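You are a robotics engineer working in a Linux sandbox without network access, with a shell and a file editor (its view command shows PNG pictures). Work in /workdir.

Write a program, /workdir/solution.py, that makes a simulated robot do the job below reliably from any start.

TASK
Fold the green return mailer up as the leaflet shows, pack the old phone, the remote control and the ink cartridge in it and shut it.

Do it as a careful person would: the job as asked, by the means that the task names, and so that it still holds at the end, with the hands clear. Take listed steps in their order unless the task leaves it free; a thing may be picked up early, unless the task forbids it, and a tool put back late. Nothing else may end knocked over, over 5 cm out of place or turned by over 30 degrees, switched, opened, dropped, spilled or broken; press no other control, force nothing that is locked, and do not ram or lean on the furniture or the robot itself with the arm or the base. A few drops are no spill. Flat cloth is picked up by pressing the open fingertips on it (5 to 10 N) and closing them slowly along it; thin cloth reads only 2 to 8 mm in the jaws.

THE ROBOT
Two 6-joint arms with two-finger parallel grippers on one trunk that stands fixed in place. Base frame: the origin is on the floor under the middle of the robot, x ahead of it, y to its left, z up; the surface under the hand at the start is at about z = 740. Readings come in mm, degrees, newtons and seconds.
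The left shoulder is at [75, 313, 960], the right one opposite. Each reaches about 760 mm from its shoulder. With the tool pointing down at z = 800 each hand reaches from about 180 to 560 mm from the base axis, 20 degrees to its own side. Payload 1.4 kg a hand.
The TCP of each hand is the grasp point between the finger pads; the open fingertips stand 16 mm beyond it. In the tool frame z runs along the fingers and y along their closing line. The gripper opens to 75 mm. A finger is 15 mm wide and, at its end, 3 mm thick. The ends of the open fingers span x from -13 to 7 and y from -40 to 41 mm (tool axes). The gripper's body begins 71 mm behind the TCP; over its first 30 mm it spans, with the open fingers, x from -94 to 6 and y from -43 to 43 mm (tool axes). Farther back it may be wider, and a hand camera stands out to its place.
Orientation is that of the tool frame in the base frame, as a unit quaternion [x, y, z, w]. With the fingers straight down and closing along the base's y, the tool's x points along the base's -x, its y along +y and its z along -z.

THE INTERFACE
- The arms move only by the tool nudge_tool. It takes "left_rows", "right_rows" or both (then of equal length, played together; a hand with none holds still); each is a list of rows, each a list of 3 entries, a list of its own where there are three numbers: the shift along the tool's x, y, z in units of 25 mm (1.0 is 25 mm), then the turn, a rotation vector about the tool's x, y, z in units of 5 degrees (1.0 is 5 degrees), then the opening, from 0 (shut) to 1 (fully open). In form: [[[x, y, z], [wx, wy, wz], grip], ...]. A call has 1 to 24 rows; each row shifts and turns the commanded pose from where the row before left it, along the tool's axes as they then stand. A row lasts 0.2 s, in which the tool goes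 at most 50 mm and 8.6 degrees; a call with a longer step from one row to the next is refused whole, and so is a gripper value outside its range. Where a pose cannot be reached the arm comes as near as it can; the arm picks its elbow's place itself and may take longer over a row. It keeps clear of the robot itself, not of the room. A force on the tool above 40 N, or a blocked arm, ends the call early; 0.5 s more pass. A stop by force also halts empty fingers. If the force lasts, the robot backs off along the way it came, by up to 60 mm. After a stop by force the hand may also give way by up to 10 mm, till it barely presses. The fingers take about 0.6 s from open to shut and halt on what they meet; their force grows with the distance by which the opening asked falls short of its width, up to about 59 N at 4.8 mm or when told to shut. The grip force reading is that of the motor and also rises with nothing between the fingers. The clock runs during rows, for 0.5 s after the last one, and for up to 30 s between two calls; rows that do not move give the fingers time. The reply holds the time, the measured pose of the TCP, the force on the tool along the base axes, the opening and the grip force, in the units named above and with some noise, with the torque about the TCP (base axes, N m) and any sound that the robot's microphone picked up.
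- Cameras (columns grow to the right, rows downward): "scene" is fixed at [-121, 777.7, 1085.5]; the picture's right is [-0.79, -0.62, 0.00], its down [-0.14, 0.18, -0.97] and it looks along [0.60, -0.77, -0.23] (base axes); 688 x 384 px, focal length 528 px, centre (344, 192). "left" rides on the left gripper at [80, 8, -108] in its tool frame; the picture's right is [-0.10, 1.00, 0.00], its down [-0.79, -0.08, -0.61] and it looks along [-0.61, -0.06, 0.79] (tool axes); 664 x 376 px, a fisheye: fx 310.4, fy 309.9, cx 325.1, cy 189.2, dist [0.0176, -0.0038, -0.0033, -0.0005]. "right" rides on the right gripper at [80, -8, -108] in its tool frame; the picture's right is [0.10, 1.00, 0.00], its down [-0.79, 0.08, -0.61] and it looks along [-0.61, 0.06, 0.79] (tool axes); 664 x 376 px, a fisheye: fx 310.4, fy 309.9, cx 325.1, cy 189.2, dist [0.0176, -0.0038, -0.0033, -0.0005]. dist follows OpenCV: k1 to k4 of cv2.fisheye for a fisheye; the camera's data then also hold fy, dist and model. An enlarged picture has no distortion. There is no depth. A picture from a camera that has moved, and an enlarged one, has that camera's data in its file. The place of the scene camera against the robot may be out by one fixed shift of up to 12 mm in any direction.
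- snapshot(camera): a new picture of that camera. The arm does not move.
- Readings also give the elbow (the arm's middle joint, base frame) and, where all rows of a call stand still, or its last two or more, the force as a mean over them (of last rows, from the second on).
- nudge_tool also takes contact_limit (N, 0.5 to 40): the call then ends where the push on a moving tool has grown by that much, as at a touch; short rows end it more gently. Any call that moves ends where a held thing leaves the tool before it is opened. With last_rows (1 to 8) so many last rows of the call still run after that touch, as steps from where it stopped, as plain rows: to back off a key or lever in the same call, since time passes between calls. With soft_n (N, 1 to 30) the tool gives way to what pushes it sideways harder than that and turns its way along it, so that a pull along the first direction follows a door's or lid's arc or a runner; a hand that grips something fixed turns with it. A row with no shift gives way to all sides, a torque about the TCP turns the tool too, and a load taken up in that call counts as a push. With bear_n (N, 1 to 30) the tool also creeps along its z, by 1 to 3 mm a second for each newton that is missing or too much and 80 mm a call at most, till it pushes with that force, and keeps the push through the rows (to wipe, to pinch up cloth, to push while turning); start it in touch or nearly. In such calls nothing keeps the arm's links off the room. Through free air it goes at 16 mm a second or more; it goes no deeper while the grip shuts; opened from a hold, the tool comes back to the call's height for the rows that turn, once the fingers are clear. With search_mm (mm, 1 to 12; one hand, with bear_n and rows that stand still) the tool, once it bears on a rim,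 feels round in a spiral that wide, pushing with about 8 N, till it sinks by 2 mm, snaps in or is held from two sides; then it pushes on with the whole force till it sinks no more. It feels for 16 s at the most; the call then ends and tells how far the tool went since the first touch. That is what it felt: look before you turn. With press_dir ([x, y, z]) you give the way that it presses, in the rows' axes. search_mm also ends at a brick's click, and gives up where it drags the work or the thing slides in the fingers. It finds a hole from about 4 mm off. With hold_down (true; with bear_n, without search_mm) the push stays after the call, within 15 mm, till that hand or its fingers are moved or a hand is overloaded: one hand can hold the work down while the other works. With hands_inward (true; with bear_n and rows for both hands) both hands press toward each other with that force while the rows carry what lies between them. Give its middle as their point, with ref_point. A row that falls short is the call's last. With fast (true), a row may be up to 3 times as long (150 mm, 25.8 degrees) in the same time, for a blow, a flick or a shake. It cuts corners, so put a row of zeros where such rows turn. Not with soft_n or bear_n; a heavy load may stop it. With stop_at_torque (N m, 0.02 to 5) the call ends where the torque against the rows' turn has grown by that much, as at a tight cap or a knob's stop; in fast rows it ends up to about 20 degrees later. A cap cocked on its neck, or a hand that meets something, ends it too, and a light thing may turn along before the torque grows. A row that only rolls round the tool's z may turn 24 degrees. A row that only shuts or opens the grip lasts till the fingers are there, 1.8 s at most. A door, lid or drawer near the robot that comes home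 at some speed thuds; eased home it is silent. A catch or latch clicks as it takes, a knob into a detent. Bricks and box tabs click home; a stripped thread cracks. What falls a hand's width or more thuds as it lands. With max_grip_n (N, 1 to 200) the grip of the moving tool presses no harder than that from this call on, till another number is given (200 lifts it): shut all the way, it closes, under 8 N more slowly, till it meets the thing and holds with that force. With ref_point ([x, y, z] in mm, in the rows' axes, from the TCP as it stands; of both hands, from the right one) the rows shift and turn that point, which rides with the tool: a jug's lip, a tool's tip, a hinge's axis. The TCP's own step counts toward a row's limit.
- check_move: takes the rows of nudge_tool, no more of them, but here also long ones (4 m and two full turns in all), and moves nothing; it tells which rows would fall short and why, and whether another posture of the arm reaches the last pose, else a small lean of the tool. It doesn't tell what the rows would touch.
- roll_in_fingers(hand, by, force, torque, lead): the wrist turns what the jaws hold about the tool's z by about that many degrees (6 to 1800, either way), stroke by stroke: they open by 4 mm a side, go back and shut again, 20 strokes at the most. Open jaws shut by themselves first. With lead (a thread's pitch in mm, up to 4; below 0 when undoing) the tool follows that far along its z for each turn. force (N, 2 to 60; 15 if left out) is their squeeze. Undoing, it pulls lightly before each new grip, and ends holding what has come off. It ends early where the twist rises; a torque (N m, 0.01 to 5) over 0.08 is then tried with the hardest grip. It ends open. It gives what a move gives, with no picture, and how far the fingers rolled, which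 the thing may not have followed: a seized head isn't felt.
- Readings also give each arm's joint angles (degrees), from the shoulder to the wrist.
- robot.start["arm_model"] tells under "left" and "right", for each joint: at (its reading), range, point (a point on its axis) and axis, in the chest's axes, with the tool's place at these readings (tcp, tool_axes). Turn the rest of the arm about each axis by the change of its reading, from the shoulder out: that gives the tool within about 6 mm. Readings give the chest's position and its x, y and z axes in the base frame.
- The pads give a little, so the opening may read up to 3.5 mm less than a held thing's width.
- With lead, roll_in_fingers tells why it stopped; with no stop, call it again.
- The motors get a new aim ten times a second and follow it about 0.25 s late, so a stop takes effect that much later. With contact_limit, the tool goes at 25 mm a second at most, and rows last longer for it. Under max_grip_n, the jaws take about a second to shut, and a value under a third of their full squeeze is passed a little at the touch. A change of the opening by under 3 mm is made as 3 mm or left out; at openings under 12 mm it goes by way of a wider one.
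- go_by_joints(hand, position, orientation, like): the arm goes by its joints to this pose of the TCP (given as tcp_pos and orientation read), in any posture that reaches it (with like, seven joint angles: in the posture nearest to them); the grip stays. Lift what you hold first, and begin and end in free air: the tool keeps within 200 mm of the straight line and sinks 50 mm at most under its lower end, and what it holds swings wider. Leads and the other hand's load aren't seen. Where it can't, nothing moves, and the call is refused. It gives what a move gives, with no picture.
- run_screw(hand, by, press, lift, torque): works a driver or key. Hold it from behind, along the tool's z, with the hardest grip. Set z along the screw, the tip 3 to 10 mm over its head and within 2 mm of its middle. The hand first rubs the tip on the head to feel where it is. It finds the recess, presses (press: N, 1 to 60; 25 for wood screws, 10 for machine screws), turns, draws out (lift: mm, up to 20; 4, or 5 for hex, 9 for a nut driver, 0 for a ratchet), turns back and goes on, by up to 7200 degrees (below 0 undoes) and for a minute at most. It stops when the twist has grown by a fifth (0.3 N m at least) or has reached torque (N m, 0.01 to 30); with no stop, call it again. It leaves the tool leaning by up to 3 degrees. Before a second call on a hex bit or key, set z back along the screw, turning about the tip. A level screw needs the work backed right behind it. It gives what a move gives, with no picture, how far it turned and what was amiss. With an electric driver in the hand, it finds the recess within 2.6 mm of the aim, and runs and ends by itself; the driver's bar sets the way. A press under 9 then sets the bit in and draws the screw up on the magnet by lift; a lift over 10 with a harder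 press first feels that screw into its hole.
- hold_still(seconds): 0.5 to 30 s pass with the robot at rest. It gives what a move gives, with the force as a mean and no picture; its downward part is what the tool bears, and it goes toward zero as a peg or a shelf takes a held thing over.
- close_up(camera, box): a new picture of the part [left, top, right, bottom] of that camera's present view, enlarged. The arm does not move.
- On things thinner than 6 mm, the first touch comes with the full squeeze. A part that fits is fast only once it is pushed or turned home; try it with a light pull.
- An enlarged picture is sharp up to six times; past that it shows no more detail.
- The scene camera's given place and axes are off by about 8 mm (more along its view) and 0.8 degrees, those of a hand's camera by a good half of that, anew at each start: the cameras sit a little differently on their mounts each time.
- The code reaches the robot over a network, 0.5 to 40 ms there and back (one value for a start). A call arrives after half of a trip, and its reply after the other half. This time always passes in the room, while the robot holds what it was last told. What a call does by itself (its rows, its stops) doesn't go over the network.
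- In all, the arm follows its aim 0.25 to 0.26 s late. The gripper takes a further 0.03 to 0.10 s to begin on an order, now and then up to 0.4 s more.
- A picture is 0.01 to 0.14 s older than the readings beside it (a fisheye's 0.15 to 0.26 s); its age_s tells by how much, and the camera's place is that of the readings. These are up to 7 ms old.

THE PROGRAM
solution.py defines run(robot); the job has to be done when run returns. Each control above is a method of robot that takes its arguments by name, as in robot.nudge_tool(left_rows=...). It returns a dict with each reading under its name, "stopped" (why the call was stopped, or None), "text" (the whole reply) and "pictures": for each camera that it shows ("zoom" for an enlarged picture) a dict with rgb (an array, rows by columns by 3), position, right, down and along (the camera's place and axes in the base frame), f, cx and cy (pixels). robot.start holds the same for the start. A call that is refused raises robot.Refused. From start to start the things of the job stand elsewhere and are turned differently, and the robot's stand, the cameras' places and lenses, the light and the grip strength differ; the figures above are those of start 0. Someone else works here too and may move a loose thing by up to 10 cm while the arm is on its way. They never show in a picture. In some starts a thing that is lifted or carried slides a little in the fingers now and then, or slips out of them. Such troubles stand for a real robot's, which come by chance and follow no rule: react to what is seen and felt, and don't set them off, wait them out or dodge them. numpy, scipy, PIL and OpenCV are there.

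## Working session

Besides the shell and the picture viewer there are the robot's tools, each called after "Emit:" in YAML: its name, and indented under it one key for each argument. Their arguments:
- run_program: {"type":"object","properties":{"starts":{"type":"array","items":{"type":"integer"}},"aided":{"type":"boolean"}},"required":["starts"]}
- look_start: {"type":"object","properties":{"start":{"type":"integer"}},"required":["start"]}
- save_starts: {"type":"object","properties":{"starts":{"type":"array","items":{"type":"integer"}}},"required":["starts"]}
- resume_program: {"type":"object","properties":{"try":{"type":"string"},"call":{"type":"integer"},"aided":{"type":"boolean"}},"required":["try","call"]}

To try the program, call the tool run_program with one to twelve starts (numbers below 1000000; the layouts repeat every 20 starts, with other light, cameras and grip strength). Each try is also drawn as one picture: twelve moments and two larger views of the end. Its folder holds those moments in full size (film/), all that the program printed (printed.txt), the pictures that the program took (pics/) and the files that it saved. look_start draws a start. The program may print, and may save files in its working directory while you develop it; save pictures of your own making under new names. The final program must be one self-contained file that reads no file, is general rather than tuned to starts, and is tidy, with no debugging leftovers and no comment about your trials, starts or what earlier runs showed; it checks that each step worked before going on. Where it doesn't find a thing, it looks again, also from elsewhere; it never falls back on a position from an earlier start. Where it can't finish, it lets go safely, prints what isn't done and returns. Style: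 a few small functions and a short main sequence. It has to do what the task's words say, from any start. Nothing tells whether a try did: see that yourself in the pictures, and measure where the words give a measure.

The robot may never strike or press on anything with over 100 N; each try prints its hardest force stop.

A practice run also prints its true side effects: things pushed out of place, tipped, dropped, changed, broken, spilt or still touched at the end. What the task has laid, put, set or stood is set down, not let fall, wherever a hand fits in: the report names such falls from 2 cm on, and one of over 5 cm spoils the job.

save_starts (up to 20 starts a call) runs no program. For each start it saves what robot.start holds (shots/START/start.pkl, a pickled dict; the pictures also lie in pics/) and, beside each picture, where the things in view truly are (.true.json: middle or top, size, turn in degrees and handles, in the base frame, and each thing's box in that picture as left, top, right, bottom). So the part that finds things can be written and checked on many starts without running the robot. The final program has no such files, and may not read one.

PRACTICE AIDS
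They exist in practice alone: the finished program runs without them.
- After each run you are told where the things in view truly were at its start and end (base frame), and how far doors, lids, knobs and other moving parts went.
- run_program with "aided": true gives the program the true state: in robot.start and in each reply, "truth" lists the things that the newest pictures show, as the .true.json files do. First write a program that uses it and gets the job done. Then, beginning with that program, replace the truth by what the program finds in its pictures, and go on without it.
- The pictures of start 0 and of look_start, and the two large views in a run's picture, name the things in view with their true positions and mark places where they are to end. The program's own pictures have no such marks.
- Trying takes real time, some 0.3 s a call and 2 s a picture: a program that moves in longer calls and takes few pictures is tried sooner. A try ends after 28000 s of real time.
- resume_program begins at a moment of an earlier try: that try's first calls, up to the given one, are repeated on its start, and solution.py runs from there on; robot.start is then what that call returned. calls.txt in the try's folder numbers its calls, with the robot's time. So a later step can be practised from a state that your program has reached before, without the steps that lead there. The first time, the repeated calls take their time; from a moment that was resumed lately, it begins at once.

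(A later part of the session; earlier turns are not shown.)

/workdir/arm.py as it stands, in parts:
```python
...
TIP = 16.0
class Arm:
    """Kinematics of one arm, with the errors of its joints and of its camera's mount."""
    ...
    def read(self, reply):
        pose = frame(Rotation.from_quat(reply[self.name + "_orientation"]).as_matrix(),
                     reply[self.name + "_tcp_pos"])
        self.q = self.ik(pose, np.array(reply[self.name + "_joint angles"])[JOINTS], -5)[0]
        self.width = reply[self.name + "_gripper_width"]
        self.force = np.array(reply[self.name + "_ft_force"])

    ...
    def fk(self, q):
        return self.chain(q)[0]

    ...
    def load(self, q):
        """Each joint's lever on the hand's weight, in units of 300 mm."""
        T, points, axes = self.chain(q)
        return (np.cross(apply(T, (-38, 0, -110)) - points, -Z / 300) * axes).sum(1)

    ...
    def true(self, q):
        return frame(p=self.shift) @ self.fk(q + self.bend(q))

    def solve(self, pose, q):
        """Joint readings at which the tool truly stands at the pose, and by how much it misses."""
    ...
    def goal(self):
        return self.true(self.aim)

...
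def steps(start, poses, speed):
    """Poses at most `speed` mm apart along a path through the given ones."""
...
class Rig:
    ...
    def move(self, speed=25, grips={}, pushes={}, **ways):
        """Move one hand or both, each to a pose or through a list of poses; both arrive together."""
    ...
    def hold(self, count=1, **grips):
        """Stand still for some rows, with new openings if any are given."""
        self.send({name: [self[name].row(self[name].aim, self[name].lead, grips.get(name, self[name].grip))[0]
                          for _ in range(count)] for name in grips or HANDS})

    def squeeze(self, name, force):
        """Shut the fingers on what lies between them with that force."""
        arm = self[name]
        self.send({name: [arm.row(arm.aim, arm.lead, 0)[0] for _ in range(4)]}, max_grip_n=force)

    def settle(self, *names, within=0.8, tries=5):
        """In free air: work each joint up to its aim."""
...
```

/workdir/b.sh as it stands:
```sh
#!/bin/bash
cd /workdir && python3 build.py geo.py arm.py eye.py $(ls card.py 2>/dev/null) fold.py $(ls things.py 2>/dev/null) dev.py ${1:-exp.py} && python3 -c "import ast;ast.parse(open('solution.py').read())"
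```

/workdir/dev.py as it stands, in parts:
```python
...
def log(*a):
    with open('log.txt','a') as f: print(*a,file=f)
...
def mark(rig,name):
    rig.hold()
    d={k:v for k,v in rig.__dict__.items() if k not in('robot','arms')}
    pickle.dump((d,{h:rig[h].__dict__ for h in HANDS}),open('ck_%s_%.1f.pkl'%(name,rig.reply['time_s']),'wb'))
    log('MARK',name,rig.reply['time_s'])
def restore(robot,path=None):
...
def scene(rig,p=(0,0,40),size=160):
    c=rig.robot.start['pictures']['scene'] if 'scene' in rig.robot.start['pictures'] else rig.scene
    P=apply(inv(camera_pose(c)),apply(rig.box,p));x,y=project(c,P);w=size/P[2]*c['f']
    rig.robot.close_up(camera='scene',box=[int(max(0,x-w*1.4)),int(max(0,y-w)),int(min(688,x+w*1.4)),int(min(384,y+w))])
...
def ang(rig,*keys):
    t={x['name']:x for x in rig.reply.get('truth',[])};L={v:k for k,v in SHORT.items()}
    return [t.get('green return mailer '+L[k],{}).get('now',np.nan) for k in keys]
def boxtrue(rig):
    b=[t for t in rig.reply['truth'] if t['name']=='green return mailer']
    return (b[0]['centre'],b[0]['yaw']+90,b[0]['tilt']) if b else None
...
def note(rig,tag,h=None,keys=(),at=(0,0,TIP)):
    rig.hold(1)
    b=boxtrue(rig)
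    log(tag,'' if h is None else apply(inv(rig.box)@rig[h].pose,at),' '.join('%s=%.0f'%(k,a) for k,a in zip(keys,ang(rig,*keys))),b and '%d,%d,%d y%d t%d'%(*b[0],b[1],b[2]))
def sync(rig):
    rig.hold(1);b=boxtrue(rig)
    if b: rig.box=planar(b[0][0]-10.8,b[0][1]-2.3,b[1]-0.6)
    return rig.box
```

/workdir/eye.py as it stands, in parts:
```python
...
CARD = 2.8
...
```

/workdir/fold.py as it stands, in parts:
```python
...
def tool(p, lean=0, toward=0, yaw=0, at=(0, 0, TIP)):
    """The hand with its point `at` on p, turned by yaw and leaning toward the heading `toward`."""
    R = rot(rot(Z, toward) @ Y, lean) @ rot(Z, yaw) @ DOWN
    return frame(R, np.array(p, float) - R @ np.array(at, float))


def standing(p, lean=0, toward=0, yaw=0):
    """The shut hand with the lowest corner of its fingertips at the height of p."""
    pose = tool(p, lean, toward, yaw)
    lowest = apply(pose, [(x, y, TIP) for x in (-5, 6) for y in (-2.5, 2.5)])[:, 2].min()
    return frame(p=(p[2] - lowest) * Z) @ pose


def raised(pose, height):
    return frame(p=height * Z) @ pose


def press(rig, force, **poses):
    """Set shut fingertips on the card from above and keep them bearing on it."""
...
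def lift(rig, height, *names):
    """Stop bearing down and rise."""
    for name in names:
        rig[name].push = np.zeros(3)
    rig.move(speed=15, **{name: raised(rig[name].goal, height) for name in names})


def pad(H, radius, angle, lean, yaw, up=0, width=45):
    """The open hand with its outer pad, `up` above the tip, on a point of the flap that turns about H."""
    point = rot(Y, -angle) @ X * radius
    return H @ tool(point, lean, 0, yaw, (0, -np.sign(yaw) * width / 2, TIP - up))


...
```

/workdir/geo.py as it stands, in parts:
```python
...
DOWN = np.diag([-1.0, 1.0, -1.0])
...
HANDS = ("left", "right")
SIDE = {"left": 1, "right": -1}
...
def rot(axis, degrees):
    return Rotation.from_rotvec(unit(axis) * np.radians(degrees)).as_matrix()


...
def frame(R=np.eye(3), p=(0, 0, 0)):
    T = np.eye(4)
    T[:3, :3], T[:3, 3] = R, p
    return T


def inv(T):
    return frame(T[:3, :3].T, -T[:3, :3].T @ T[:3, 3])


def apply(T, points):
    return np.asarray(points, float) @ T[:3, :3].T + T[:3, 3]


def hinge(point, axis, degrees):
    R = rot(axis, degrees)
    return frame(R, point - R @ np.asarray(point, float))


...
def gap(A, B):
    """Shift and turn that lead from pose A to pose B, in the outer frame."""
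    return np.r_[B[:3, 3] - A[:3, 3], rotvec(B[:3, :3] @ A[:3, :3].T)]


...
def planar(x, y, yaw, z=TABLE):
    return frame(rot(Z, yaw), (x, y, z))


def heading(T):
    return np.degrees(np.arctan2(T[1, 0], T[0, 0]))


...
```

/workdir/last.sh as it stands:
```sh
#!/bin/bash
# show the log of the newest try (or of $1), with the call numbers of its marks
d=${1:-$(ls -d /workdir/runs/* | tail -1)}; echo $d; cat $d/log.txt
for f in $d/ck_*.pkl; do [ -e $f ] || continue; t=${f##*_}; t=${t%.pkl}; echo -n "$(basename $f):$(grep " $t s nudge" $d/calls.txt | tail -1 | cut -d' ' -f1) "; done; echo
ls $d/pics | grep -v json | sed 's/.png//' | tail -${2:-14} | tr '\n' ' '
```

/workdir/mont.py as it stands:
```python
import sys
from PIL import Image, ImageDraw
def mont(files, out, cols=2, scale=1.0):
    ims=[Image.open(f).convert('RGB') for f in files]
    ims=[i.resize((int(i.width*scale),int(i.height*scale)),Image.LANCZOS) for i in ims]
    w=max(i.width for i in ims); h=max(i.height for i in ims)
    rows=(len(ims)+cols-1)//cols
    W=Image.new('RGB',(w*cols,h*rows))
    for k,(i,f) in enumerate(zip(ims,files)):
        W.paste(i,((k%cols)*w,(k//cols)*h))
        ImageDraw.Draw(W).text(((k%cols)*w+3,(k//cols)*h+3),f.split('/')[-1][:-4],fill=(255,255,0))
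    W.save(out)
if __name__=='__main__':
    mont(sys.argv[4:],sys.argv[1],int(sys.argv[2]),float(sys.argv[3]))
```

View /workdir/start0/pics/000_scene.png

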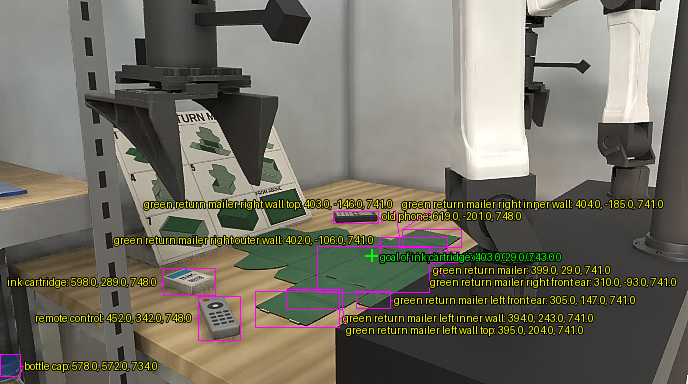

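```bash
cd /workdir && ls runs | tr '\n' ' '; echo; tail -25 runs/012_start5/log.txt | cut -c1-150; echo; tail -12 runs/013_start5/log.txt | cut -c1-150; python3 - <<'E'
import json,glob
t=json.load(open(sorted(glob.glob('shots/5/pics/*scene.true.json')+glob.glob('shots/5/*scene.true.json'))[0]))
t=t if isinstance(t,list) else t['things'] if 'things' in t else t
for x in t[:40]:
    if 'right outer' in x['name'] or x['name']=='green return mailer' or 'goal' in x['name'] or 'lid' in x['name']: print(x)
E
```

```text
002_start1 003_start4 004_start13 005_start10 005_start5 006_start5 007_start5 008_start5 009_start5 010_start5 011_start12 012_start5 013_start5 014_start5 015_start5 016_start5 017_start5 018_start5 019_start5 020_start5 021_start5 022_start5 023_start13 023_start5 024_start5 
restored /workdir/runs/007_start5/ck_edge_92.7.pkl 0.5
 (254, 5, 6) tip [  -0.3 -255.7    3.5] ang [0.0, -0.0, -0.0] edge [249.4   0. ] ([303.0, 58.0, 741.0], -2.0, 0) [-4.  -2.8  1.5]
 (254, 0, 6) tip [  -0.7 -255.4   -0.3] ang [0.0, -0.0, -0.0] edge [249.4   0. ] ([303.0, 58.0, 741.0], -2.0, 0) [ 0.4 -0.7  5.6]
 (246, 0, 6) tip [  -0.8 -254.9   -0.1] ang [0.0, -0.0, -0.0] edge [249.4   0. ] ([303.0, 57.0, 741.0], -2.0, 0) [-3.8 -3.7  3.9]
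 (236, 1, 6) tip [  -2.  -246.5   -0.1] ang [0.0, -0.0, -0.0] edge [249.4   0. ] ([303.0, 57.0, 741.0], -2.0, 0) [-2.6 -3.9  2.2]
 (236, 10, 6) tip [  -1.6 -246.    10.9] ang [2.7, 1.2, 0.9] edge [249.1   9.9] ([303.0, 57.0, 741.0], -2.0, 0) [-0.3 -3.3 -3.5]
 (232, 20, 6) tip [  -1.7 -244.8   20.2] ang [4.5, 3.1, 2.8] edge [247.9  19.5] ([303.0, 57.0, 741.0], -2.0, 0) [-0.2 -2.8 -3.4]
 (226, 35, 8) tip [  -1.7 -241.7   35.3] ang [6.9, 6.6, 6.1] edge [244.6  34.3] ([303.0, 58.0, 741.0], -2.0, 0) [ 0.2 -3.9 -4.1]
 (216, 50, 12) tip [  -1.8 -235.7   48.9] ang [7.8, 11.6, 11.1] edge [238.5  48.4] ([303.0, 58.0, 741.0], -2.0, 0) [-0.3 -1.8 -3.8]
 (204, 62, 20) tip [  -2.1 -219.2   61.1] ang [0.7, 34.5, 16.0] edge [221.5  60.3] ([303.0, 58.0, 741.0], -2.0, 0) [ 4.6 -0.5 -0.1]
 (190, 70, 30) tip [  -2.5 -199.5   72.2] ang [-0.0, 52.7, 16.1] edge [201.2  71.8] ([303.0, 58.0, 741.0], -2.0, 0) [ 3.  -1.5  3.4]
 (170, 70, 35) tip [  -3.2 -163.    77.6] ang [-0.0, 79.8, 17.6] edge [163.4  77.3] ([303.0, 58.0, 741.0], -2.0, 0) [-0.1 -0.4  8.3]
 (150, 65, 35) tip [  -3.  -155.3   62.2] ang [4.0, 89.2, 13.6] edge [150.2  80. ] ([303.0, 58.0, 741.0], -2.0, 0) [-4.6 -4.2  1.1]
 (130, 60, 30) tip [  -3.3 -135.9   56.6] ang [6.5, 107.8, 13.6] edge [124.4  70.6] ([303.0, 58.0, 741.0], -2.0, 0) [-3.9 -4.8  0.2]
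MARK under 118.6

restored /workdir/runs/007_start5/ck_cal_54.8.pkl 0.3000000000000682
FAILED ['stops so far: 1, the hardest at 40 N', 'stopped in row 4 (left hand): the force on the tool passed its limit at 40 N (the readings are from a
{'name': 'green return mailer', 'centre': [303.0, 58.0, 741.0], 'size': [196.0, 113.0, 3.0], 'yaw': -92.0, 'tilt': 0, 'foot_top_z': [740.0, 743.0], 'box': [362, 225, 452, 280]}
{'name': 'green return mailer right outer wall', 'centre': [298.0, -77.0, 741.0], 'moves': 'turns', 'axis': [-1.0, 0.04, 0.0], 'pivot': [300.0, -41.0, 741.0], 'now': -0.0, 'shut_open': [90.0, 0.0], 'box': [396, 212, 460, 234]}
{'name': 'green return mailer right lid wing', 'centre': [483.0, -63.0, 741.0], 'handles': [[492.0, -93.0, 741.0]], 'moves': 'turns', 'axis': [-1.0, 0.04, 0.0], 'pivot': [483.0, -36.0, 741.0], 'now': 0.0, 'shut_open': [90.0, 0.0], 'box': [316, 206, 350, 220]}
{'name': 'green return mailer lid', 'centre': [488.0, 51.0, 741.0], 'moves': 'turns', 'axis': [-0.04, -1.0, 0.0], 'pivot': [433.0, 53.0, 741.0], 'now': -0.0, 'shut_open': [90.0, 0.0], 'box': [270, 214, 356, 257]}
```

```bash
cd /workdir && python3 - <<'E'
import json,glob,numpy as np
from geo import *
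seen={}
for f in glob.glob('shots/5/**/*.true.json',recursive=True):
    t=json.load(open(f))
    t=t if isinstance(t,list) else t['things'] if 'things' in t else t
    for x in t: seen[x['name']]=x
b=seen['green return mailer'];B=planar(*b['centre'][:2],b['yaw']+90)
for k,x in seen.items():
    if 'mailer' in k or 'goal' in k:
        print(k[13:] if 'goal' not in k else k,[apply(inv(B),h).round().tolist() for h in x.get('handles',[])],x.get('shut_open'),{a:v for a,v in x.items() if a not in('name','centre','handles','moves','axis','pivot','now','shut_open','box')})
E
grep -n "012_start5\|call" runs/012_start5/printed.txt | head -3; ls runs/012_start5 runs/024_start5
```

```text
mailer [] None {'size': [196.0, 113.0, 3.0], 'yaw': -92.0, 'tilt': 0, 'foot_top_z': [740.0, 743.0]}
mailer inside [] None {'top': [307.0, 57.0, 743.0], 'size': [152.0, 86.0], 'yaw': -92.0}
mailer right wall top [] [90.0, 0.0] {}
mailer right outer wall [] [90.0, 0.0] {}
mailer right inner wall [[-1.0, -243.0, 1.0]] [90.0, 0.0] {}
mailer right back ear [[88.0, -140.0, 1.0]] [90.0, 0.0] {}
mailer right front ear [[-87.0, -140.0, 1.0]] [90.0, 0.0] {}
mailer right lid wing [[194.0, -144.0, 1.0]] [90.0, 0.0] {}
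mailer back wall [] [90.0, 0.0] {}
mailer front wall [] [90.0, 0.0] {}
mailer lid [] [90.0, 0.0] {}
mailer left inner wall [[1.0, 242.0, 1.0]] [90.0, 0.0] {}
mailer left back ear [[88.0, 139.0, 1.0]] [90.0, 0.0] {}
1:Traceback (most recent call last):
runs/012_start5:
calls.txt
ck_under_118.6.pkl
film
film.png
log.txt
pics
printed.txt
solution.py

runs/024_start5:
calls.txt
ck_dragged_72.5.pkl
film
film.png
log.txt
pics
printed.txt
solution.py
```

```bash
cd /workdir
cat > rch.py <<'E'
from fold import *
import pickle
np.set_printoptions(precision=0, suppress=True, linewidth=200)
S=pickle.load(open('shots/5/start.pkl','rb'))
A={h:Arm(S,h) for h in HANDS}
def reach(h,poses,q=None):
    a=A[h];q=a.solve(tool((300,SIDE[h]*250,880)),a.home)[0] if q is None else q
    prev=a.fk(q);out=[]
    for P in poses:
        for p in steps(prev,[P],60): q,m=a.solve(p,q)
        prev=P;out.append((m,q))
    return out
def show(h,poses,tags=None):
    for i,(m,q) in enumerate(reach(h,poses)): print(tags[i] if tags else i,'%.0f'%m,q)
E
python3 - <<'E'
from rch import *
print(A['left'].range.T)
def back(B,s,th,lean,out,yaw,r=173.2,v=97,up=0,w=75):
    c=np.array([56.5,0,0])+rot(Y,-th)@X*r+Y*s*v
    R=rot(Z,s*yaw)@rot(Y,lean)@rot(X,-s*out)@rot(Z,-s*90)@DOWN
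    return B@frame(R,c-R@np.array([0,s*w/2,TIP-up]))
for B in (planar(293,21,0),planar(340,0,20)):
    s=1;h='left'
    P=[back(B,s,0,4,0,20),back(B,s,30,0,0,20),back(B,s,60,0,0,20),back(B,s,20,0,40,0,up=25),back(B,s,90,0,40,0,up=25)]
    print(apply(inv(B)@P[0],(0,37.5,TIP)),apply(inv(B)@P[0],(0,-37.5,TIP)))
    lid=lambda w,l:hinge((56.5,0,0),Y,-w)@hinge((129.6,0,0),Y,w-l)
    G=inv(lid(90,90))@inv(B)@back(B,s,90,0,40,0,up=25,w=0)
    P+=[B@lid(w,l)@G for w,l in((120,90),(120,45),(120,30),(92,45))]
    show(h,P)
E
```

```text
[[-148.  -88.    2.  -88.    2. -118.]
 [ 173.  118.  175.   88.  178.  118.]]
[230.  97.   0.] [159.  71.   5.]
0 0 [ 27.  70.  47.  67.  87. -43.]
1 0 [ 29.  53.  59.  68.  90. -41.]
2 0 [ 34.  36.  73.  70.  90. -36.]
3 0 [ 15.  43.  93.  32.  52. -70.]
4 0 [ 24.  -0. 126.  36.  54. -59.]
5 0 [ 24.   1. 127.  33.  54. -59.]
6 41 [ 15.  57.  62.  86.  40. -74.]
7 216 [ 14.  77.  27.  86.  38. -76.]
8 158 [ 14.  74.  20.  86.  41. -74.]
[230.  97.   0.] [159.  71.   5.]
0 0 [ 21.  67.  51.  64.  87. -29.]
1 0 [ 24.  53.  58.  68.  90. -26.]
2 0 [ 30.  39.  69.  72.  90. -20.]
3 0 [ 12.  36. 106.  14.  57. -51.]
4 0 [ 30.  -3. 130.  20.  66. -33.]
5 0 [ 30.  -2. 131.  18.  65. -33.]
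6 0 [ 11.  44.  84.  67.  34. -49.]
7 25 [  8.  64.  60.  86.  28. -60.]
8 0 [  9.  51.  69.  78.  35. -53.]
```

```bash
cd /workdir && cat > /tmp/a.py <<'E'
from rch import *
def back(B,s,th,lean,out,yaw,r=173.2,v=97,up=0,w=75):
    c=np.array([56.5,0,0])+rot(Y,-th)@X*r+Y*s*v
    R=rot(Z,s*yaw)@rot(Y,lean)@rot(X,-s*out)@rot(Z,-s*90)@DOWN
    return B@frame(R,c-R@np.array([0,s*w/2,TIP-up]))
lid=lambda w,l:hinge((56.5,0,0),Y,-w)@hinge((129.6,0,0),Y,w-l)
s=1;h='left'
for B in (planar(293,21,0),planar(340,0,0),planar(340,0,15),planar(340,60,0)):
  print(B[:2,3],heading(B),'flat',reach(h,[back(B,s,0,4,0,20)]))
  for out in (60,75):
    P=[back(B,s,90,0,out,0,up=25)]
    G=inv(lid(90,90))@inv(B)@back(B,s,90,0,out,0,up=25,w=0)
    P+=[B@lid(w,l)@G for w,l in((120,45),(120,30),(92,45))]
    print(out,*['%.0f %s'%r for r in reach(h,P)])
E
PYTHONPATH=. python3 /tmp/a.py
```

```text
Traceback (most recent call last):
  File "/tmp/a.py", line 1, in <module>
    from rch import *
  File "/workdir/rch.py", line 1, in <module>
    from fold import *
  File "/workdir/fold.py", line 1, in <module>
    from eye import *
  File "/workdir/eye.py", line 1, in <module>
    from arm import *
  File "/workdir/arm.py", line 1, in <module>
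    from geo import *
  File "/workdir/geo.py", line 1, in <module>
    import cv2
ModuleNotFoundError: No module named 'cv2'
```

```bash
cd /workdir && echo $PYTHONPATH; python3 - < /tmp/a.py
```

```text
[293.  21.] 0.0 flat [(np.float64(0.00656719570501815), array([ 27.,  70.,  47.,  67.,  87., -43.]))]
60 0 [ 15.  -2. 136.  22.  33. -62.] 0 [  9.  50.  80.  81.  24. -73.] 86 [  9.  70.  54.  86.  23. -78.] 22 [  9.  57.  63.  86.  25. -75.]
75 0 [  9.   1. 143.   4.  18. -57.] 0 [  6.  45.  94.  64.  11. -67.] 9 [  6.  62.  74.  86.  10. -74.] 0 [  6.  51.  80.  74.  12. -70.]
[340.   0.] 0.0 flat [(np.float64(25.575499924941443), array([ 27.,  89.,   7.,  85.,  87., -43.]))]
60 0 [ 17.   9. 125.  20.  34. -59.] 12 [ 11.  61.  57.  86.  23. -70.] 110 [ 10.  89.  10.  86.  21. -70.] 102 [ 10.  78.  19.  86.  24. -70.]
75 0 [ 12.  11. 134.  -2.  19. -51.] 0 [  8.  52.  80.  61.  11. -57.] 20 [  8.  71.  53.  86.   9. -65.] 0 [  8.  60.  62.  74.  11. -60.]
[340.   0.] 15.000000000000002 flat [(np.float64(0.004215636622241515), array([ 22.,  74.,  38.,  70.,  87., -33.]))]
60 0 [ 21.  -5. 142.  -3.  45. -35.] 0 [  7.  38.  98.  43.  21. -40.] 0 [  6.  56.  79.  67.  16. -49.] 0 [  6.  44.  85.  55.  21. -45.]
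75 0 [ 16.  -0. 154. -36.  34. -24.] 0 [  5.  31. 124. -16.  14.  -2.] 0 [  4.  42. 115. -13.   9.   8.] 0 [  3.  35. 113.  -3.  13.  -8.]
[340.  60.] 0.0 flat [(np.float64(5.525716441399063), array([ 21.,  88.,   8.,  86.,  87., -49.]))]
60 0 [  6.  10. 122.  39.  30. -79.] 74 [  4.  64.  53.  86.  28. -84.] 148 [  3.  87.  13.  86.  26. -81.] 166 [  3.  71.  31.  86.  27. -81.]
75 0 [  1.  15. 123.  39.  15. -88.] 43 [  0.  61.  67.  86.  15. -89.] 165 [  0.  84.  26.  86.  14. -86.] 96 [  0.  71.  43.  86.  15. -88.]
```

```bash
cd /workdir && sed -n '/^def trial/,$p' runs/018_start5/solution.py | head -40; cat runs/018_start5/log.txt | cut -c1-140 | head -24
```

```text
def trial(robot):
    rig=restore(robot);B=rig.box
    F=(0,-22.5,TIP)
    def R(p,lean,at=F,speed=6,push=(0,0,0)):
        rig.move(right=B@tool(p,lean,-90,0,at),speed=speed,pushes={'right':B[:3,:3]@push});note(rig,np.r_[p,lean],'right',('B','Lid','rw'),at)
    def arc(a): return (194,-87-61*np.cos(np.radians(a)),63*np.sin(np.radians(a)))
    for k in range(2):
        R((194,-148,-1),8,push=(0,6,-1.5));R((194,-148,-1),8,push=(0,5,0))
        rig.move(right=[B@tool(arc(a),8,-90,0,F) for a in(10,20,30,40)],speed=8);note(rig,'up','right',('rw',),F)
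        if ang(rig,'rw')[0]>15: break
        R((194,-160,30),8);R((194,-156,0),8)
    rig.robot.snapshot(camera='right')
    R((194,-170,45),20,speed=12)
    if ang(rig,'rw')[0]<10: return
    lift(rig,50,'left');press(rig,8,left=B@standing((-35,70,CARD),35,110,-70))
    F=(0,0,TIP);rig.move(right=B@tool((194,-170,20),55,-90),grips={'right':0});R((194,-150,5),55,F);rig.settle('right');mark(rig,'wing')
    R((194,-112,4),55,F)
    rig.robot.snapshot(camera='right');scene(rig,(100,0,60))
    for a,v in((10,-108),(20,-104),(35,-100),(55,-100),(75,-100),(90,-100),(106,-100)):
        R((56.5+138*np.cos(np.radians(a))+3*np.sin(np.radians(a)),v,138*np.sin(np.radians(a))),55,F,speed=10)
    rig.robot.snapshot(camera='right');scene(rig,(50,0,100))
    R((100,-100,140),50,F,speed=12);rig.hold(10);R((100,-170,140),50,F,speed=12)
    rig.robot.snapshot(camera='right');scene(rig,(50,0,100));mark(rig,'back')

restored /workdir/runs/017_start5/ck_w0_88.3.pkl 0.6999999999999176
[ 194 -148   -1    8] [ 193.1 -143.8   -0.2] B=-0 Lid=0 rw=0 319,24,742 y1 t0
[ 194 -148   -1    8] [ 193.4 -144.1    0.3] B=-0 Lid=0 rw=-0 319,24,742 y1 t0
up [ 195.1 -104.8   42.7] rw=8 319,24,742 y1 t0
[ 194 -160   30    8] [ 188.7 -159.7   25.5] B=-0 Lid=0 rw=8 319,24,742 y1 t0
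[ 194 -156    0    8] [ 191.4 -155.9   -0.2] B=-0 Lid=0 rw=8 319,24,742 y1 t0
[ 194 -148   -1    8] [ 192.1 -142.3    0.3] B=-0 Lid=0 rw=7 319,24,742 y1 t0
[ 194 -148   -1    8] [ 192.4 -142.9    0.8] B=-0 Lid=0 rw=8 319,24,742 y1 t0
up [ 193.3 -118.9   43.9] rw=54 319,24,742 y1 t0
[ 194 -170   45   20] [ 190.9 -171.3   40.5] B=-0 Lid=0 rw=24 319,24,742 y1 t0
[ 194 -150    5   55] [ 193.3 -150.6    5.9] B=0 Lid=-0 rw=24 319,24,741 y1 t0
MARK wing 122.9
[ 194 -112    4   55] [ 193.6 -117.2    3.1] B=0 Lid=-0 rw=28 319,24,741 y1 t0
[ 192.9 -108.    24.    55. ] [ 189.8 -110.3   15. ] B=2 Lid=0 rw=39 319,24,741 y1 t0
[ 187.2 -104.    47.2   55. ] [ 185.2 -107.    36.8] B=5 Lid=1 rw=48 319,24,741 y1 t0
[ 171.3 -100.    79.2   55. ] [ 174.1 -106.9   65.7] B=12 Lid=5 rw=57 320,25,742 y2 t0
[ 138.1 -100.   113.    55. ] [ 138.1 -102.3  106.1] B=0 Lid=-0 rw=29 321,25,741 y2 t0
[  95.1 -100.   133.3   55. ] [  95.4 -102.4  127.5] B=0 Lid=nan rw=29 321,25,741 y2 t0
[  59.5 -100.   138.    55. ] [  58.7 -101.6  135.6] B=0 Lid=nan rw=nan 321,25,741 y2 t0
[  21.3 -100.   132.7   55. ] [  21.7 -101.9  129.4] B=0 Lid=nan rw=nan 321,25,741 y2 t0
[ 100 -100  140   50] [ 98.1 -98.9 138.9] B=0 Lid=nan rw=29 321,25,741 y2 t0
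[ 100 -170  140   50] [  98.3 -170.7  139.5] B=0 Lid=nan rw=29 321,25,741 y2 t0
MARK back 148.8
```

```bash
cd /workdir
python3 - <<'E'
s=open('fold.py').read()
s+='''

def hoist(rig, name, H, length, yaw, top=55, force=5, seen=lambda tag: None):
    """Lift a flat flap of the pinned blank: a pad pushes on its edge and carries it up."""
    def push(angle):
        return H[:3, :3] @ rot(Y, -angle) @ (-force, 0, 1)

    outside = pad(H, length + 6, 0, 6, yaw)
    rig.move(grips={name: 0.6}, speed=35, **{name: raised(outside, 40)})
    rig.move(speed=12, **{name: raised(outside, 7)})
    rig.settle(name, within=1.2, tries=3)
    rig.move(speed=4, pushes={name: -1.5 * Z}, **{name: outside})
    seen("down")
    rig.move(speed=3, pushes={name: push(0) - 2.5 * Z}, **{name: pad(H, length, 0, 6, yaw)})
    seen("touch")
    rig[name].push = push(0)
    rig.move(speed=10, pushes={name: push(top)},
             **{name: [pad(H, length, angle, 6, yaw) for angle in np.linspace(0, top, 6)]})
    seen("up")
    rig.move(speed=12, pushes={name: 0 * Z}, **{name: pad(H, length + 25, top - 25, 6, yaw)})
    seen("off")


def holding(H, radius, angle, yaw):
    """The hand in line with the flap that turns about H, its fingertips `radius` from the crease."""
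    return H @ hinge((0, 0, CARD / 2), Y, -angle) @ tool((radius, 0, CARD / 2), 90, 0, yaw)


def scoop(rig, name, H, length, yaw, angle=38, seen=lambda tag: None):
    """Slide one finger under a half-raised flap and take it by its faces."""
    pose = holding(H, 36, angle, yaw)
    before = frame(p=H[:3, :3] @ (length - 30, 0, 2)) @ pose
    rig.move(grips={name: 0.6}, **{name: [raised(before, 40), before]})
    rig.settle(name, within=1.5, tries=2)
    seen("before")
    rig.move(speed=8, **{name: pose})
    seen("under")
    rig.squeeze(name, 200)
    seen("shut")
'''
open('fold.py','w').write(s)
E
cat > exp.py <<'E'
def chain(w,l): return hinge((56.5,0,1.4),Y,-w)@hinge((129.6,0,1.4),Y,w-l)
def trial(robot):
    rig=restore(robot);B=rig.box;h,o,s='left','right',1
    def seen(tag): note(rig,'%s w%.1f %s'%(tag,rig[h].width,gap(rig[h].goal,rig[h].pose)),None,('B','Lid','lw'))
    press(rig,20,**{o:B@standing((-15,-s*35,CARD),20,-s*90,s*90)})
    H=B@planar(190,s*87,s*90,0)
    for k in range(2):
        hoist(rig,h,H,63.7,-s*90,seen=seen)
        if ang(rig,'lw')[0]>15: break
    scoop(rig,h,H,63.7,-s*90,seen=seen);mark(rig,'pinch')
    G=inv(B)@rig[h].goal
    for w,l in((30,15),(60,30),(90,35),(122,35),(95,35)):
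        rig.move(speed=15,**{h:[B@chain(w-10,l)@G,B@chain(w,l)@G]});seen('%d %d'%(w,l))
    scene(rig,(50,0,60))
    rig.hold(2,**{h:0.6});seen('open')
    rig.move(**{h:rig[h].goal@frame(p=(0,0,-60))});seen('off');rig.hold(20);seen('later')
    lift(rig,120,o);seen('free');scene(rig,(50,0,60));mark(rig,'back')
E
./b.sh
```

```text
(no output)
```

Emit:
resume_program:
  try: "024_start5"
  call: 62
  aided: true

```text
start 5: the program ran to its end; ended at 148 s after 65 calls; force stops 0; side effects: return box front is still touched; picture: runs/025_start5/film.png
truly, at the start (base frame, mm): green return mailer middle [303.0, 58.0, 741.0], turned -92.0 degrees; old phone middle [527.0, -242.0, 748.0], turned -64.0 degrees; green return mailer inside top [307.0, 57.0, 743.0], turned -92.0 degrees; remote control middle [517.0, 308.0, 748.0], turned -3.0 degrees; ink cartridge middle [599.0, 212.0, 748.0], turned -90.0 degrees; green return mailer right wall top middle [297.0, -117.0, 741.0], turned to 0.0 degrees (shut 90.0, open 0.0); green return mailer right outer wall middle [298.0, -77.0, 741.0], turned to -0.0 degrees (shut 90.0, open 0.0); green return mailer right inner wall middle [295.0, -156.0, 741.0], turned to 0.0 degrees (shut 90.0, open 0.0); green return mailer right back ear middle [390.0, -66.0, 741.0], turned to 0.0 degrees (shut 90.0, open 0.0); green return mailer right front ear middle [207.0, -59.0, 741.0], turned to -0.0 degrees (shut 90.0, open 0.0); green return mailer right lid wing middle [483.0, -63.0, 741.0], turned to 0.0 degrees (shut 90.0, open 0.0); green return mailer back wall middle [397.0, 54.0, 741.0], turned to -0.0 degrees (shut 90.0, open 0.0); green return mailer front wall middle [211.0, 61.0, 741.0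], turned to -0.0 degrees (shut 90.0, open 0.0); green return mailer lid middle [488.0, 51.0, 741.0], turned to -0.0 degrees (shut 90.0, open 0.0); green return mailer left inner wall middle [311.0, 271.0, 741.0], turned to 0.0 degrees (shut 90.0, open 0.0); green return mailer left back ear middle [399.0, 174.0, 741.0], turned to 0.0 degrees (shut 90.0, open 0.0)
truly, at the end (base frame, mm): green return mailer middle [288.0, 24.0, 758.0], turned -85.0 degrees; old phone middle [527.0, -242.0, 748.0], turned -64.0 degrees; green return mailer inside top [292.0, 24.0, 758.0], turned -85.0 degrees; remote control middle [517.0, 308.0, 748.0], turned -3.0 degrees; ink cartridge middle [599.0, 212.0, 748.0], turned -90.0 degrees; green return mailer front wall middle [199.0, 16.0, 784.0], turned to 0.0 degrees (shut 90.0, open 0.0); green return mailer right front ear middle [211.0, -104.0, 784.0], turned to 0.3 degrees (shut 90.0, open 0.0); green return mailer right outer wall middle [300.0, -111.0, 758.0], turned to 0.2 degrees (shut 90.0, open 0.0); green return mailer left wall top middle [271.0, 198.0, 758.0], turned to 0.0 degrees (shut 90.0, open 0.0); green return mailer left back ear middle [365.0, 152.0, 743.0], turned to 0.0 degrees (shut 90.0, open 0.0); green return mailer left outer wall middle [275.0, 158.0, 758.0], turned to 0.0 degrees (shut 90.0, open 0.0); green return mailer left inner wall middle [268.0, 237.0, 758.0], turned to -0.0 degrees (shut 90.0, open 0.0); green return mailer back wall middle [378.0, 32.0, 743.0], turned to 17.6 degrees (shut 90.0, open 0.0); green return mailer right wall top middle [304.0, -150.0, 758.0], turned to 0.2 degrees (shut 90.0, open 0.0); green return mailer right back ear middle [388.0, -88.0, 742.0], turned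 to 0.0 degrees (shut 90.0, open 0.0); green return mailer left lid wing middle [458.0, 153.0, 753.0], turned to 20.7 degrees (shut 90.0, open 0.0)
truly, parts that move: green return mailer right wall top turns from 90 (shut) to 0 (open) degrees: 0 at the start, 0 to 0.2 on the way, 0.2 at the end; green return mailer right outer wall turns from 90 (shut) to 0 (open) degrees: -0 at the start, -0 to 0.3 on the way, 0.2 at the end; green return mailer right inner wall turns from 90 (shut) to 0 (open) degrees: 0 at the start, 0 to 0 on the way, -0 at the end; green return mailer right back ear turns from 90 (shut) to 0 (open) degrees: 0 at the start, 0 to 0 on the way, 0 at the end; green return mailer right front ear turns from 90 (shut) to 0 (open) degrees: -0 at the start, -0 to 0.3 on the way, 0.3 at the end; green return mailer right lid wing turns from 90 (shut) to 0 (open) degrees: 0 at the start, 0 to 0 on the way, 0 at the end; green return mailer back wall turns from 90 (shut) to 0 (open) degrees: -0 at the start, -0 to 58.1 on the way, 17.6 at the end; green return mailer front wall turns from 90 (shut) to 0 (open) degrees: -0 at the start, -0 to 0.1 on the way, 0 at the end
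```

```bash
cd /workdir && ./last.sh
```

```text
/workdir/runs/025_start5
restored /workdir/runs/024_start5/ck_dragged_72.5.pkl 0.5000000000001137
down w45.0 [-3.9  2.5 -1.2  0.1  0.5  0.3]  B=0 Lid=-0 lw=0 293,21,741 y1 t0
touch w45.3 [-3.8 -2.8 -0.  -1.2  0.6  0. ]  B=0 Lid=-0 lw=-0 293,21,741 y1 t0
up w45.0 [ -2.5 -19.   -7.8  -3.7   0.2  -0.3]  B=0 Lid=0 lw=-0 294,20,741 y0 t0
off w45.0 [-2.1 -2.4 -3.1 -1.2  0.7  0.3]  B=0 Lid=0 lw=-0 294,20,741 y0 t0
down w45.0 [-1.8  0.6 -1.3  0.2  0.  -0.1]  B=0 Lid=-0 lw=-0 294,20,741 y0 t0
touch w45.3 [-1.  -6.2 -0.3 -0.7  0.3 -0.1]  B=0 Lid=-0 lw=-0 294,20,741 y0 t0
up w45.0 [ -2.  -14.5 -11.5  -2.    0.2  -0.7]  B=-0 Lid=0 lw=4 295,20,741 y-1 t0
off w45.0 [-2.5 -1.9 -2.5 -1.1  1.1  0.4]  B=0 Lid=0 lw=4 295,20,741 y-1 t0
before w45.0 [ 1.1  0.2 -0.9  0.2 -0.1 -0. ]  B=0 Lid=0 lw=4 295,20,741 y-1 t0
under w45.0 [-2.2  6.5 -2.7  0.2  0.7  0.4]  B=0 Lid=0 lw=9 295,20,741 y-1 t0
shut w2.1 [-1.   0.1  3.5 -0.8  0.1 -0. ]  B=0 Lid=-0 lw=37 295,20,741 y0 t0
MARK pinch 124.3
30 15 w2.1 [  2.7  -0.4 -10.4   1.3  -0.8   0.3]  B=17 Lid=-1 lw=40 295,20,741 y0 t0
60 30 w2.1 [  4.9   6.  -12.3   2.3  -0.1   2.1]  B=40 Lid=-9 lw=41 291,22,742 y2 t0
90 35 w2.1 [15.6 11.9 -9.9  3.3 -2.3  3.7]  B=52 Lid=-13 lw=41 287,24,742 y4 t0
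122 35 w2.1 [32.7 14.6  5.6  3.8 -7.4  4.5]  B=58 Lid=-12 lw=41 284,25,741 y6 t0
95 35 w2.1 [ 16.7  14.1 -10.4   4.3  -2.2   4.2]  B=52 Lid=-11 lw=42 285,24,741 y5 t0
open w45.6 [ 9.4  5.9 -3.1  1.8 -2.1  2. ]  B=44 Lid=3 lw=38 285,24,741 y5 t0
off w45.4 [ 5.3  1.5  0.4  0.4 -0.8  1.1]  B=18 Lid=nan lw=21 285,24,741 y5 t0
later w45.4 [-1.3  1.4 -0.3  0.2  0.3  0.1]  B=18 Lid=nan lw=21 285,24,741 y5 t0
free w45.4 [-0.9  1.6  0.1  0.2  0.2  0.2]  B=18 Lid=nan lw=21 288,24,758 y5 t16
MARK back 148.1
ck_back_148.1.pkl:127 ck_pinch_124.3.pkl:106 
141_zoom 152_zoom 
```

```bash
cd /workdir && python3 mont.py v/a.png 2 0.75 runs/025_start5/pics/141_zoom.png runs/025_start5/pics/152_zoom.png && python3 -c "
from PIL import Image;print(Image.open('/workdir/v/a.png').size)"
```

```text
(1032, 288)
```

View /workdir/v/a.png

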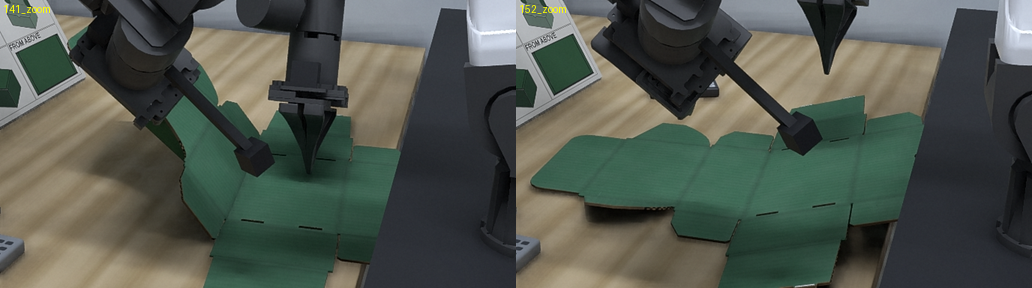

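```bash
cd /workdir
cat > exp.py <<'E'
def trial(robot):
    rig=restore(robot);B=rig.box;h,o,s='left','right',1
    H=B@planar(190,s*87,s*90,0)
    def a(): rig.hold(1);return '%.1f@%.0f'%(ang(rig,'lw')[0],rig.reply['time_s'])
    def release(at,wait=0):
        peak=a()
        rig.move(speed=30,grips={h:1},**{h:holding(H,36,max(38,at-15),-90)})
        rig.move(speed=30,**{h:holding(H,80,max(38,at-25),-90)});r=[a()]
        for w in wait or ():
            robot.hold_still(seconds=w);r.append(a())
        log('peak',peak,'rest',*r);return ang(rig,'lw')[0]
    def grab(at):
        at=max(38,at)
        rig.move(grips={h:0.6},**{h:holding(H,80,at,-90)});rig.move(speed=15,**{h:holding(H,36,at,-90)});rig.squeeze(h,200)
    r=release(38,(5,20))
    scoop(rig,h,H,63.7,-90);log(a());robot.hold_still(seconds=25);r=release(38,(5,))
    for top,hold in((60,0),(60,15),(90,0),(90,15),(108,0),(108,15)):
        if r<25: scoop(rig,h,H,63.7,-90)
        else: grab(r)
        rig.move(speed=20,**{h:[holding(H,36,x,-90) for x in np.linspace(max(38,r),top,4)]})
        if hold: robot.hold_still(seconds=hold)
        r=release(top,(5,))
    robot.hold_still(seconds=30);log(a());robot.hold_still(seconds=30);log(a())
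    grab(r);rig.move(speed=20,**{h:[holding(H,36,x,-90) for x in np.linspace(r,38,4)]});log(a())
    rig.hold(2,**{h:1});rig.move(speed=30,**{h:holding(H,80,50,-90)});log('back',a())
E
./b.sh
```

```text
(no output)
```

Emit:
resume_program:
  try: "025_start5"
  call: 106
  aided: true

```text
start 5: the program ran to its end; ended at 302 s after 70 calls; force stops 0; side effects: return box is still touched; return box left dust is still touched; picture: runs/026_start5/film.png
truly, at the start (base frame, mm): green return mailer middle [303.0, 58.0, 741.0], turned -92.0 degrees; old phone middle [527.0, -242.0, 748.0], turned -64.0 degrees; green return mailer inside top [307.0, 57.0, 743.0], turned -92.0 degrees; remote control middle [517.0, 308.0, 748.0], turned -3.0 degrees; ink cartridge middle [599.0, 212.0, 748.0], turned -90.0 degrees; green return mailer right wall top middle [297.0, -117.0, 741.0], turned to 0.0 degrees (shut 90.0, open 0.0); green return mailer right outer wall middle [298.0, -77.0, 741.0], turned to -0.0 degrees (shut 90.0, open 0.0); green return mailer right inner wall middle [295.0, -156.0, 741.0], turned to 0.0 degrees (shut 90.0, open 0.0); green return mailer right back ear middle [390.0, -66.0, 741.0], turned to 0.0 degrees (shut 90.0, open 0.0); green return mailer right front ear middle [207.0, -59.0, 741.0], turned to -0.0 degrees (shut 90.0, open 0.0); green return mailer right lid wing middle [483.0, -63.0, 741.0], turned to 0.0 degrees (shut 90.0, open 0.0); green return mailer back wall middle [397.0, 54.0, 741.0], turned to -0.0 degrees (shut 90.0, open 0.0); green return mailer front wall middle [211.0, 61.0, 741.0], turned to -0.0 degrees (shut 90.0, open 0.0); green return mailer lid middle [488.0, 51.0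, 741.0], turned to -0.0 degrees (shut 90.0, open 0.0); green return mailer left inner wall middle [311.0, 271.0, 741.0], turned to 0.0 degrees (shut 90.0, open 0.0); green return mailer left back ear middle [399.0, 174.0, 741.0], turned to 0.0 degrees (shut 90.0, open 0.0)
truly, at the end (base frame, mm): green return mailer middle [295.0, 19.0, 741.0], turned -90.0 degrees; old phone middle [527.0, -242.0, 748.0], turned -64.0 degrees; green return mailer inside top [299.0, 19.0, 743.0], turned -90.0 degrees; remote control middle [517.0, 308.0, 748.0], turned -3.0 degrees; ink cartridge middle [599.0, 212.0, 748.0], turned -90.0 degrees; green return mailer left lid wing middle [479.0, 123.0, 762.0], turned to 49.8 degrees (shut 90.0, open 0.0); green return mailer front wall middle [202.0, 20.0, 742.0], turned to 0.1 degrees (shut 90.0, open 0.0); green return mailer right outer wall middle [294.0, -116.0, 742.0], turned to 0.0 degrees (shut 90.0, open 0.0); green return mailer left back ear middle [387.0, 139.0, 742.0], turned to 0.0 degrees (shut 90.0, open 0.0); green return mailer right front ear middle [203.0, -100.0, 742.0], turned to 0.0 degrees (shut 90.0, open 0.0); green return mailer back wall middle [388.0, 19.0, 741.0], turned to -0.0 degrees (shut 90.0, open 0.0); green return mailer lid middle [479.0, 18.0, 741.0], turned to -0.0 degrees (shut 90.0, open 0.0); green return mailer right back ear middle [386.0, -101.0, 742.0], turned to 0.0 degrees (shut 90.0, open 0.0); green return mailer right wall top middle [294.0, -155.0, 742.0], turned to 0.1 degrees (shut 90.0, open 0.0); green return mailer tuck flap middle [567.0, 18.0, 742.0], turned to 0.8 degrees (shut 90.0, open 0.0); green return mailer right inner wall middle [294.0, -195.0, 742.0], turned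 to -0.0 degrees (shut 90.0, open 0.0)
truly, parts that move: green return mailer right wall top turns from 90 (shut) to 0 (open) degrees: 0 at the start, 0 to 0.2 on the way, 0.1 at the end; green return mailer right outer wall turns from 90 (shut) to 0 (open) degrees: -0 at the start, -0 to 0.1 on the way, 0 at the end; green return mailer right inner wall turns from 90 (shut) to 0 (open) degrees: 0 at the start, 0 to 0 on the way, -0 at the end; green return mailer right back ear turns from 90 (shut) to 0 (open) degrees: 0 at the start, 0 to 0 on the way, 0 at the end; green return mailer right front ear turns from 90 (shut) to 0 (open) degrees: -0 at the start, -0 to -0 on the way, 0 at the end; green return mailer right lid wing turns from 90 (shut) to 0 (open) degrees: 0 at the start, 0 to 0 on the way, 0 at the end; green return mailer back wall turns from 90 (shut) to 0 (open) degrees: -0 at the start, -0 to 1 on the way, -0 at the end; green return mailer front wall turns from 90 (shut) to 0 (open) degrees: -0 at the start, -0 to 0.1 on the way, 0.1 at the end
```

```bash
cd /workdir && ./last.sh
```

```text
/workdir/runs/026_start5
restored /workdir/runs/025_start5/ck_pinch_124.3.pkl 0.2999999999999883
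peak 36.9@125 rest 17.6@128 17.6@134 17.6@155
36.9@163
peak 37.5@190 rest 19.3@192 19.3@199
peak 58.4@209 rest 26.9@212 26.9@218
peak 59.3@240 rest 32.9@243 32.9@249
peak 88.7@256 rest 43.9@259 43.8@265
peak 88.7@288 rest 51.3@291 51.3@298
FAILED ['the left hand cannot reach [472.  89. 791.] [ 30.  85.   8.  86. 107.  32.]']
ls: cannot access '/workdir/runs/026_start5/pics': No such file or directory
```

```bash
cd /workdir
cat > /tmp/a.py <<'E'
from rch import *
def grip(H,r,ang,yaw,psi): return holding(H,r,ang,yaw)@hinge((0,0,TIP),Y,psi)
def best(h,H,r,yaw,psis):
    out=[]
    for psi in psis:
        R=reach(h,[grip(H,r,a,yaw,psi) for a in range(90,156,5)])
        ok=[m<1 for m,q in R];n=ok.index(False) if False in ok else len(ok)
        out.append('%d:%d'%(psi,85+5*n))
    return ' '.join(out)
for x,y,hd in((300,0,0),(335,0,0),(335,40,0),(335,0,15),(335,0,-15)):
    B=planar(x,y,hd);print(x,y,hd)
    print(' front L v=60',best('left',B@planar(-56.5,60,180,0),10,90,(-40,-20,0,20,40)))
    print(' lbe L',best('left',B@planar(88,95,90,0),25,-90,(-40,-20,0,20,40)),'| R',best('right',B@planar(88,95,90,0),25,-90,(-40,-20,0,20,40)))
    print(' li L',best('left',B@planar(0,178,90,0),25,-90,(-40,-20,0,20,40)))
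P=grip(planar(0,0,0)@planar(-56.5,60,180,0),10,90,90,20);print(P[:3,0],P[:3,2])
P=grip(planar(0,0,0)@planar(88,95,90,0),10,90,-90,20);print(P[:3,0].round(2).tolist(),P[:3,2].round(2).tolist())
E
python3 - </tmp/a.py
```

```text
300 0 0
 front L v=60 -40:155 -20:145 0:135 20:120 40:95
 lbe L -40:155 -20:135 0:120 20:95 40:85 | R -40:155 -20:155 0:85 20:85 40:85
 li L -40:155 -20:155 0:145 20:130 40:105
335 0 0
 front L v=60 -40:150 -20:140 0:130 20:115 40:90
 lbe L -40:155 -20:135 0:115 20:85 40:85 | R -40:155 -20:155 0:85 20:85 40:85
 li L -40:155 -20:155 0:140 20:125 40:85
335 40 0
 front L v=60 -40:150 -20:140 0:135 20:125 40:105
 lbe L -40:155 -20:145 0:120 20:90 40:85 | R -40:155 -20:85 0:85 20:85 40:85
 li L -40:155 -20:155 0:145 20:130 40:90
335 0 15
 front L v=60 -40:155 -20:155 0:140 20:120 40:85
 lbe L -40:140 -20:130 0:115 20:100 40:85 | R -40:155 -20:155 0:85 20:85 40:85
 li L -40:155 -20:145 0:140 20:130 40:110
335 0 -15
 front L v=60 -40:135 -20:130 0:125 20:115 40:105
 lbe L -40:155 -20:145 0:110 20:85 40:85 | R -40:155 -20:155 0:85 20:85 40:85
 li L -40:155 -20:155 0:145 20:120 40:85
[0. 1. 0.] [ 0.  0. -1.]
[-0.94, 0.0, 0.34] [-0.34, 0.0, -0.94]
```

```bash
cd /workdir && cat > exp.py <<'E'
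def drag(rig,goal):
    grab=lambda B:{h:B@standing((0,SIDE[h]*135,CARD),0,0,-60*SIDE[h]) for h in HANDS}
    B=sync(rig);press(rig,3,**grab(B));rig.move(speed=8,**grab(goal))
    for k in range(3):
        rig.hold(2);d=gap(sync(rig),goal)
        if np.linalg.norm(d[:2])<6: break
        B=frame(p=d[:3])@(goal if k==0 else B);rig.move(speed=8,**grab(B))
    lift(rig,80,*HANDS);rig.move(**{h:tool((320,SIDE[h]*280,880)) for h in HANDS});log(sync(rig)[:2,3],heading(rig.box))
def trial(robot):
    rig=restore(robot);drag(rig,planar(345,10,0));mark(rig,'x345');B=rig.box
    h,o,s='left','right',1
    press(rig,20,**{o:B@standing((0,-60,CARD),20,-90,90)});mark(rig,'pin')
    for key,H,L,yaw in(('lbe',B@planar(88,95,90,0),52,-90),('F',B@planar(-56.5,70,180,0),73.2,90)):
      for force in(4,9):
        def seen(tag):
            rig.hold(1);p=apply(inv(H)@rig[h].pose,(0,-np.sign(yaw)*22.5,TIP));a=ang(rig,key)[0]
            log(key,force,tag,'tip r%.1f a%.1f z%.1f'%(np.hypot(p[0],p[2]),np.degrees(np.arctan2(p[2],p[0])),p[2]),'flap %.1f'%a,(H[:3,:3].T@rig[h].force),boxtrue(rig)[:2] if tag in('touch',50) else '')
        push=lambda a,t:H[:3,:3]@rot(Y,-a)@(-force,0,t)
        outside=pad(H,L+6,0,3,yaw)
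        rig.move(grips={h:0.9},speed=35,**{h:raised(outside,60)})
        pd=lambda r,a:pad(H,r,a,3,yaw,width=67.5)
        rig.move(speed=12,**{h:raised(pd(L+6,0),7)});rig.settle(h,within=1.2,tries=3)
        rig.move(speed=4,pushes={h:-1.5*Z},**{h:pd(L+6,0)})
        rig.move(speed=3,pushes={h:push(0,-1.5)},**{h:pd(L,0)})
        def seen(tag):
            rig.hold(1);p=apply(inv(H)@rig[h].pose,(0,-np.sign(yaw)*33.75,TIP));a=ang(rig,key)[0]
            log(key,force,tag,'tip r%.1f a%.1f z%.1f'%(np.hypot(p[0],p[2]),np.degrees(np.arctan2(p[2],p[0])),p[2]),'flap %.1f'%a,(H[:3,:3].T@rig[h].force),boxtrue(rig)[:2] if tag in('touch',50) else '')
        seen('touch')
        for a in(4,10,18,28,50):
            rig.move(speed=10,pushes={h:push(a,0.5+a/30)},**{h:pd(L,a)});seen(a)
            if a>5 and ang(rig,key)[0]<a/2-3: break
        rig.move(speed=12,pushes={h:0*Z},**{h:pd(L+20,25)});seen('off')
        if ang(rig,key)[0]>2: break
E
./b.sh
```

```text
(no output)
```

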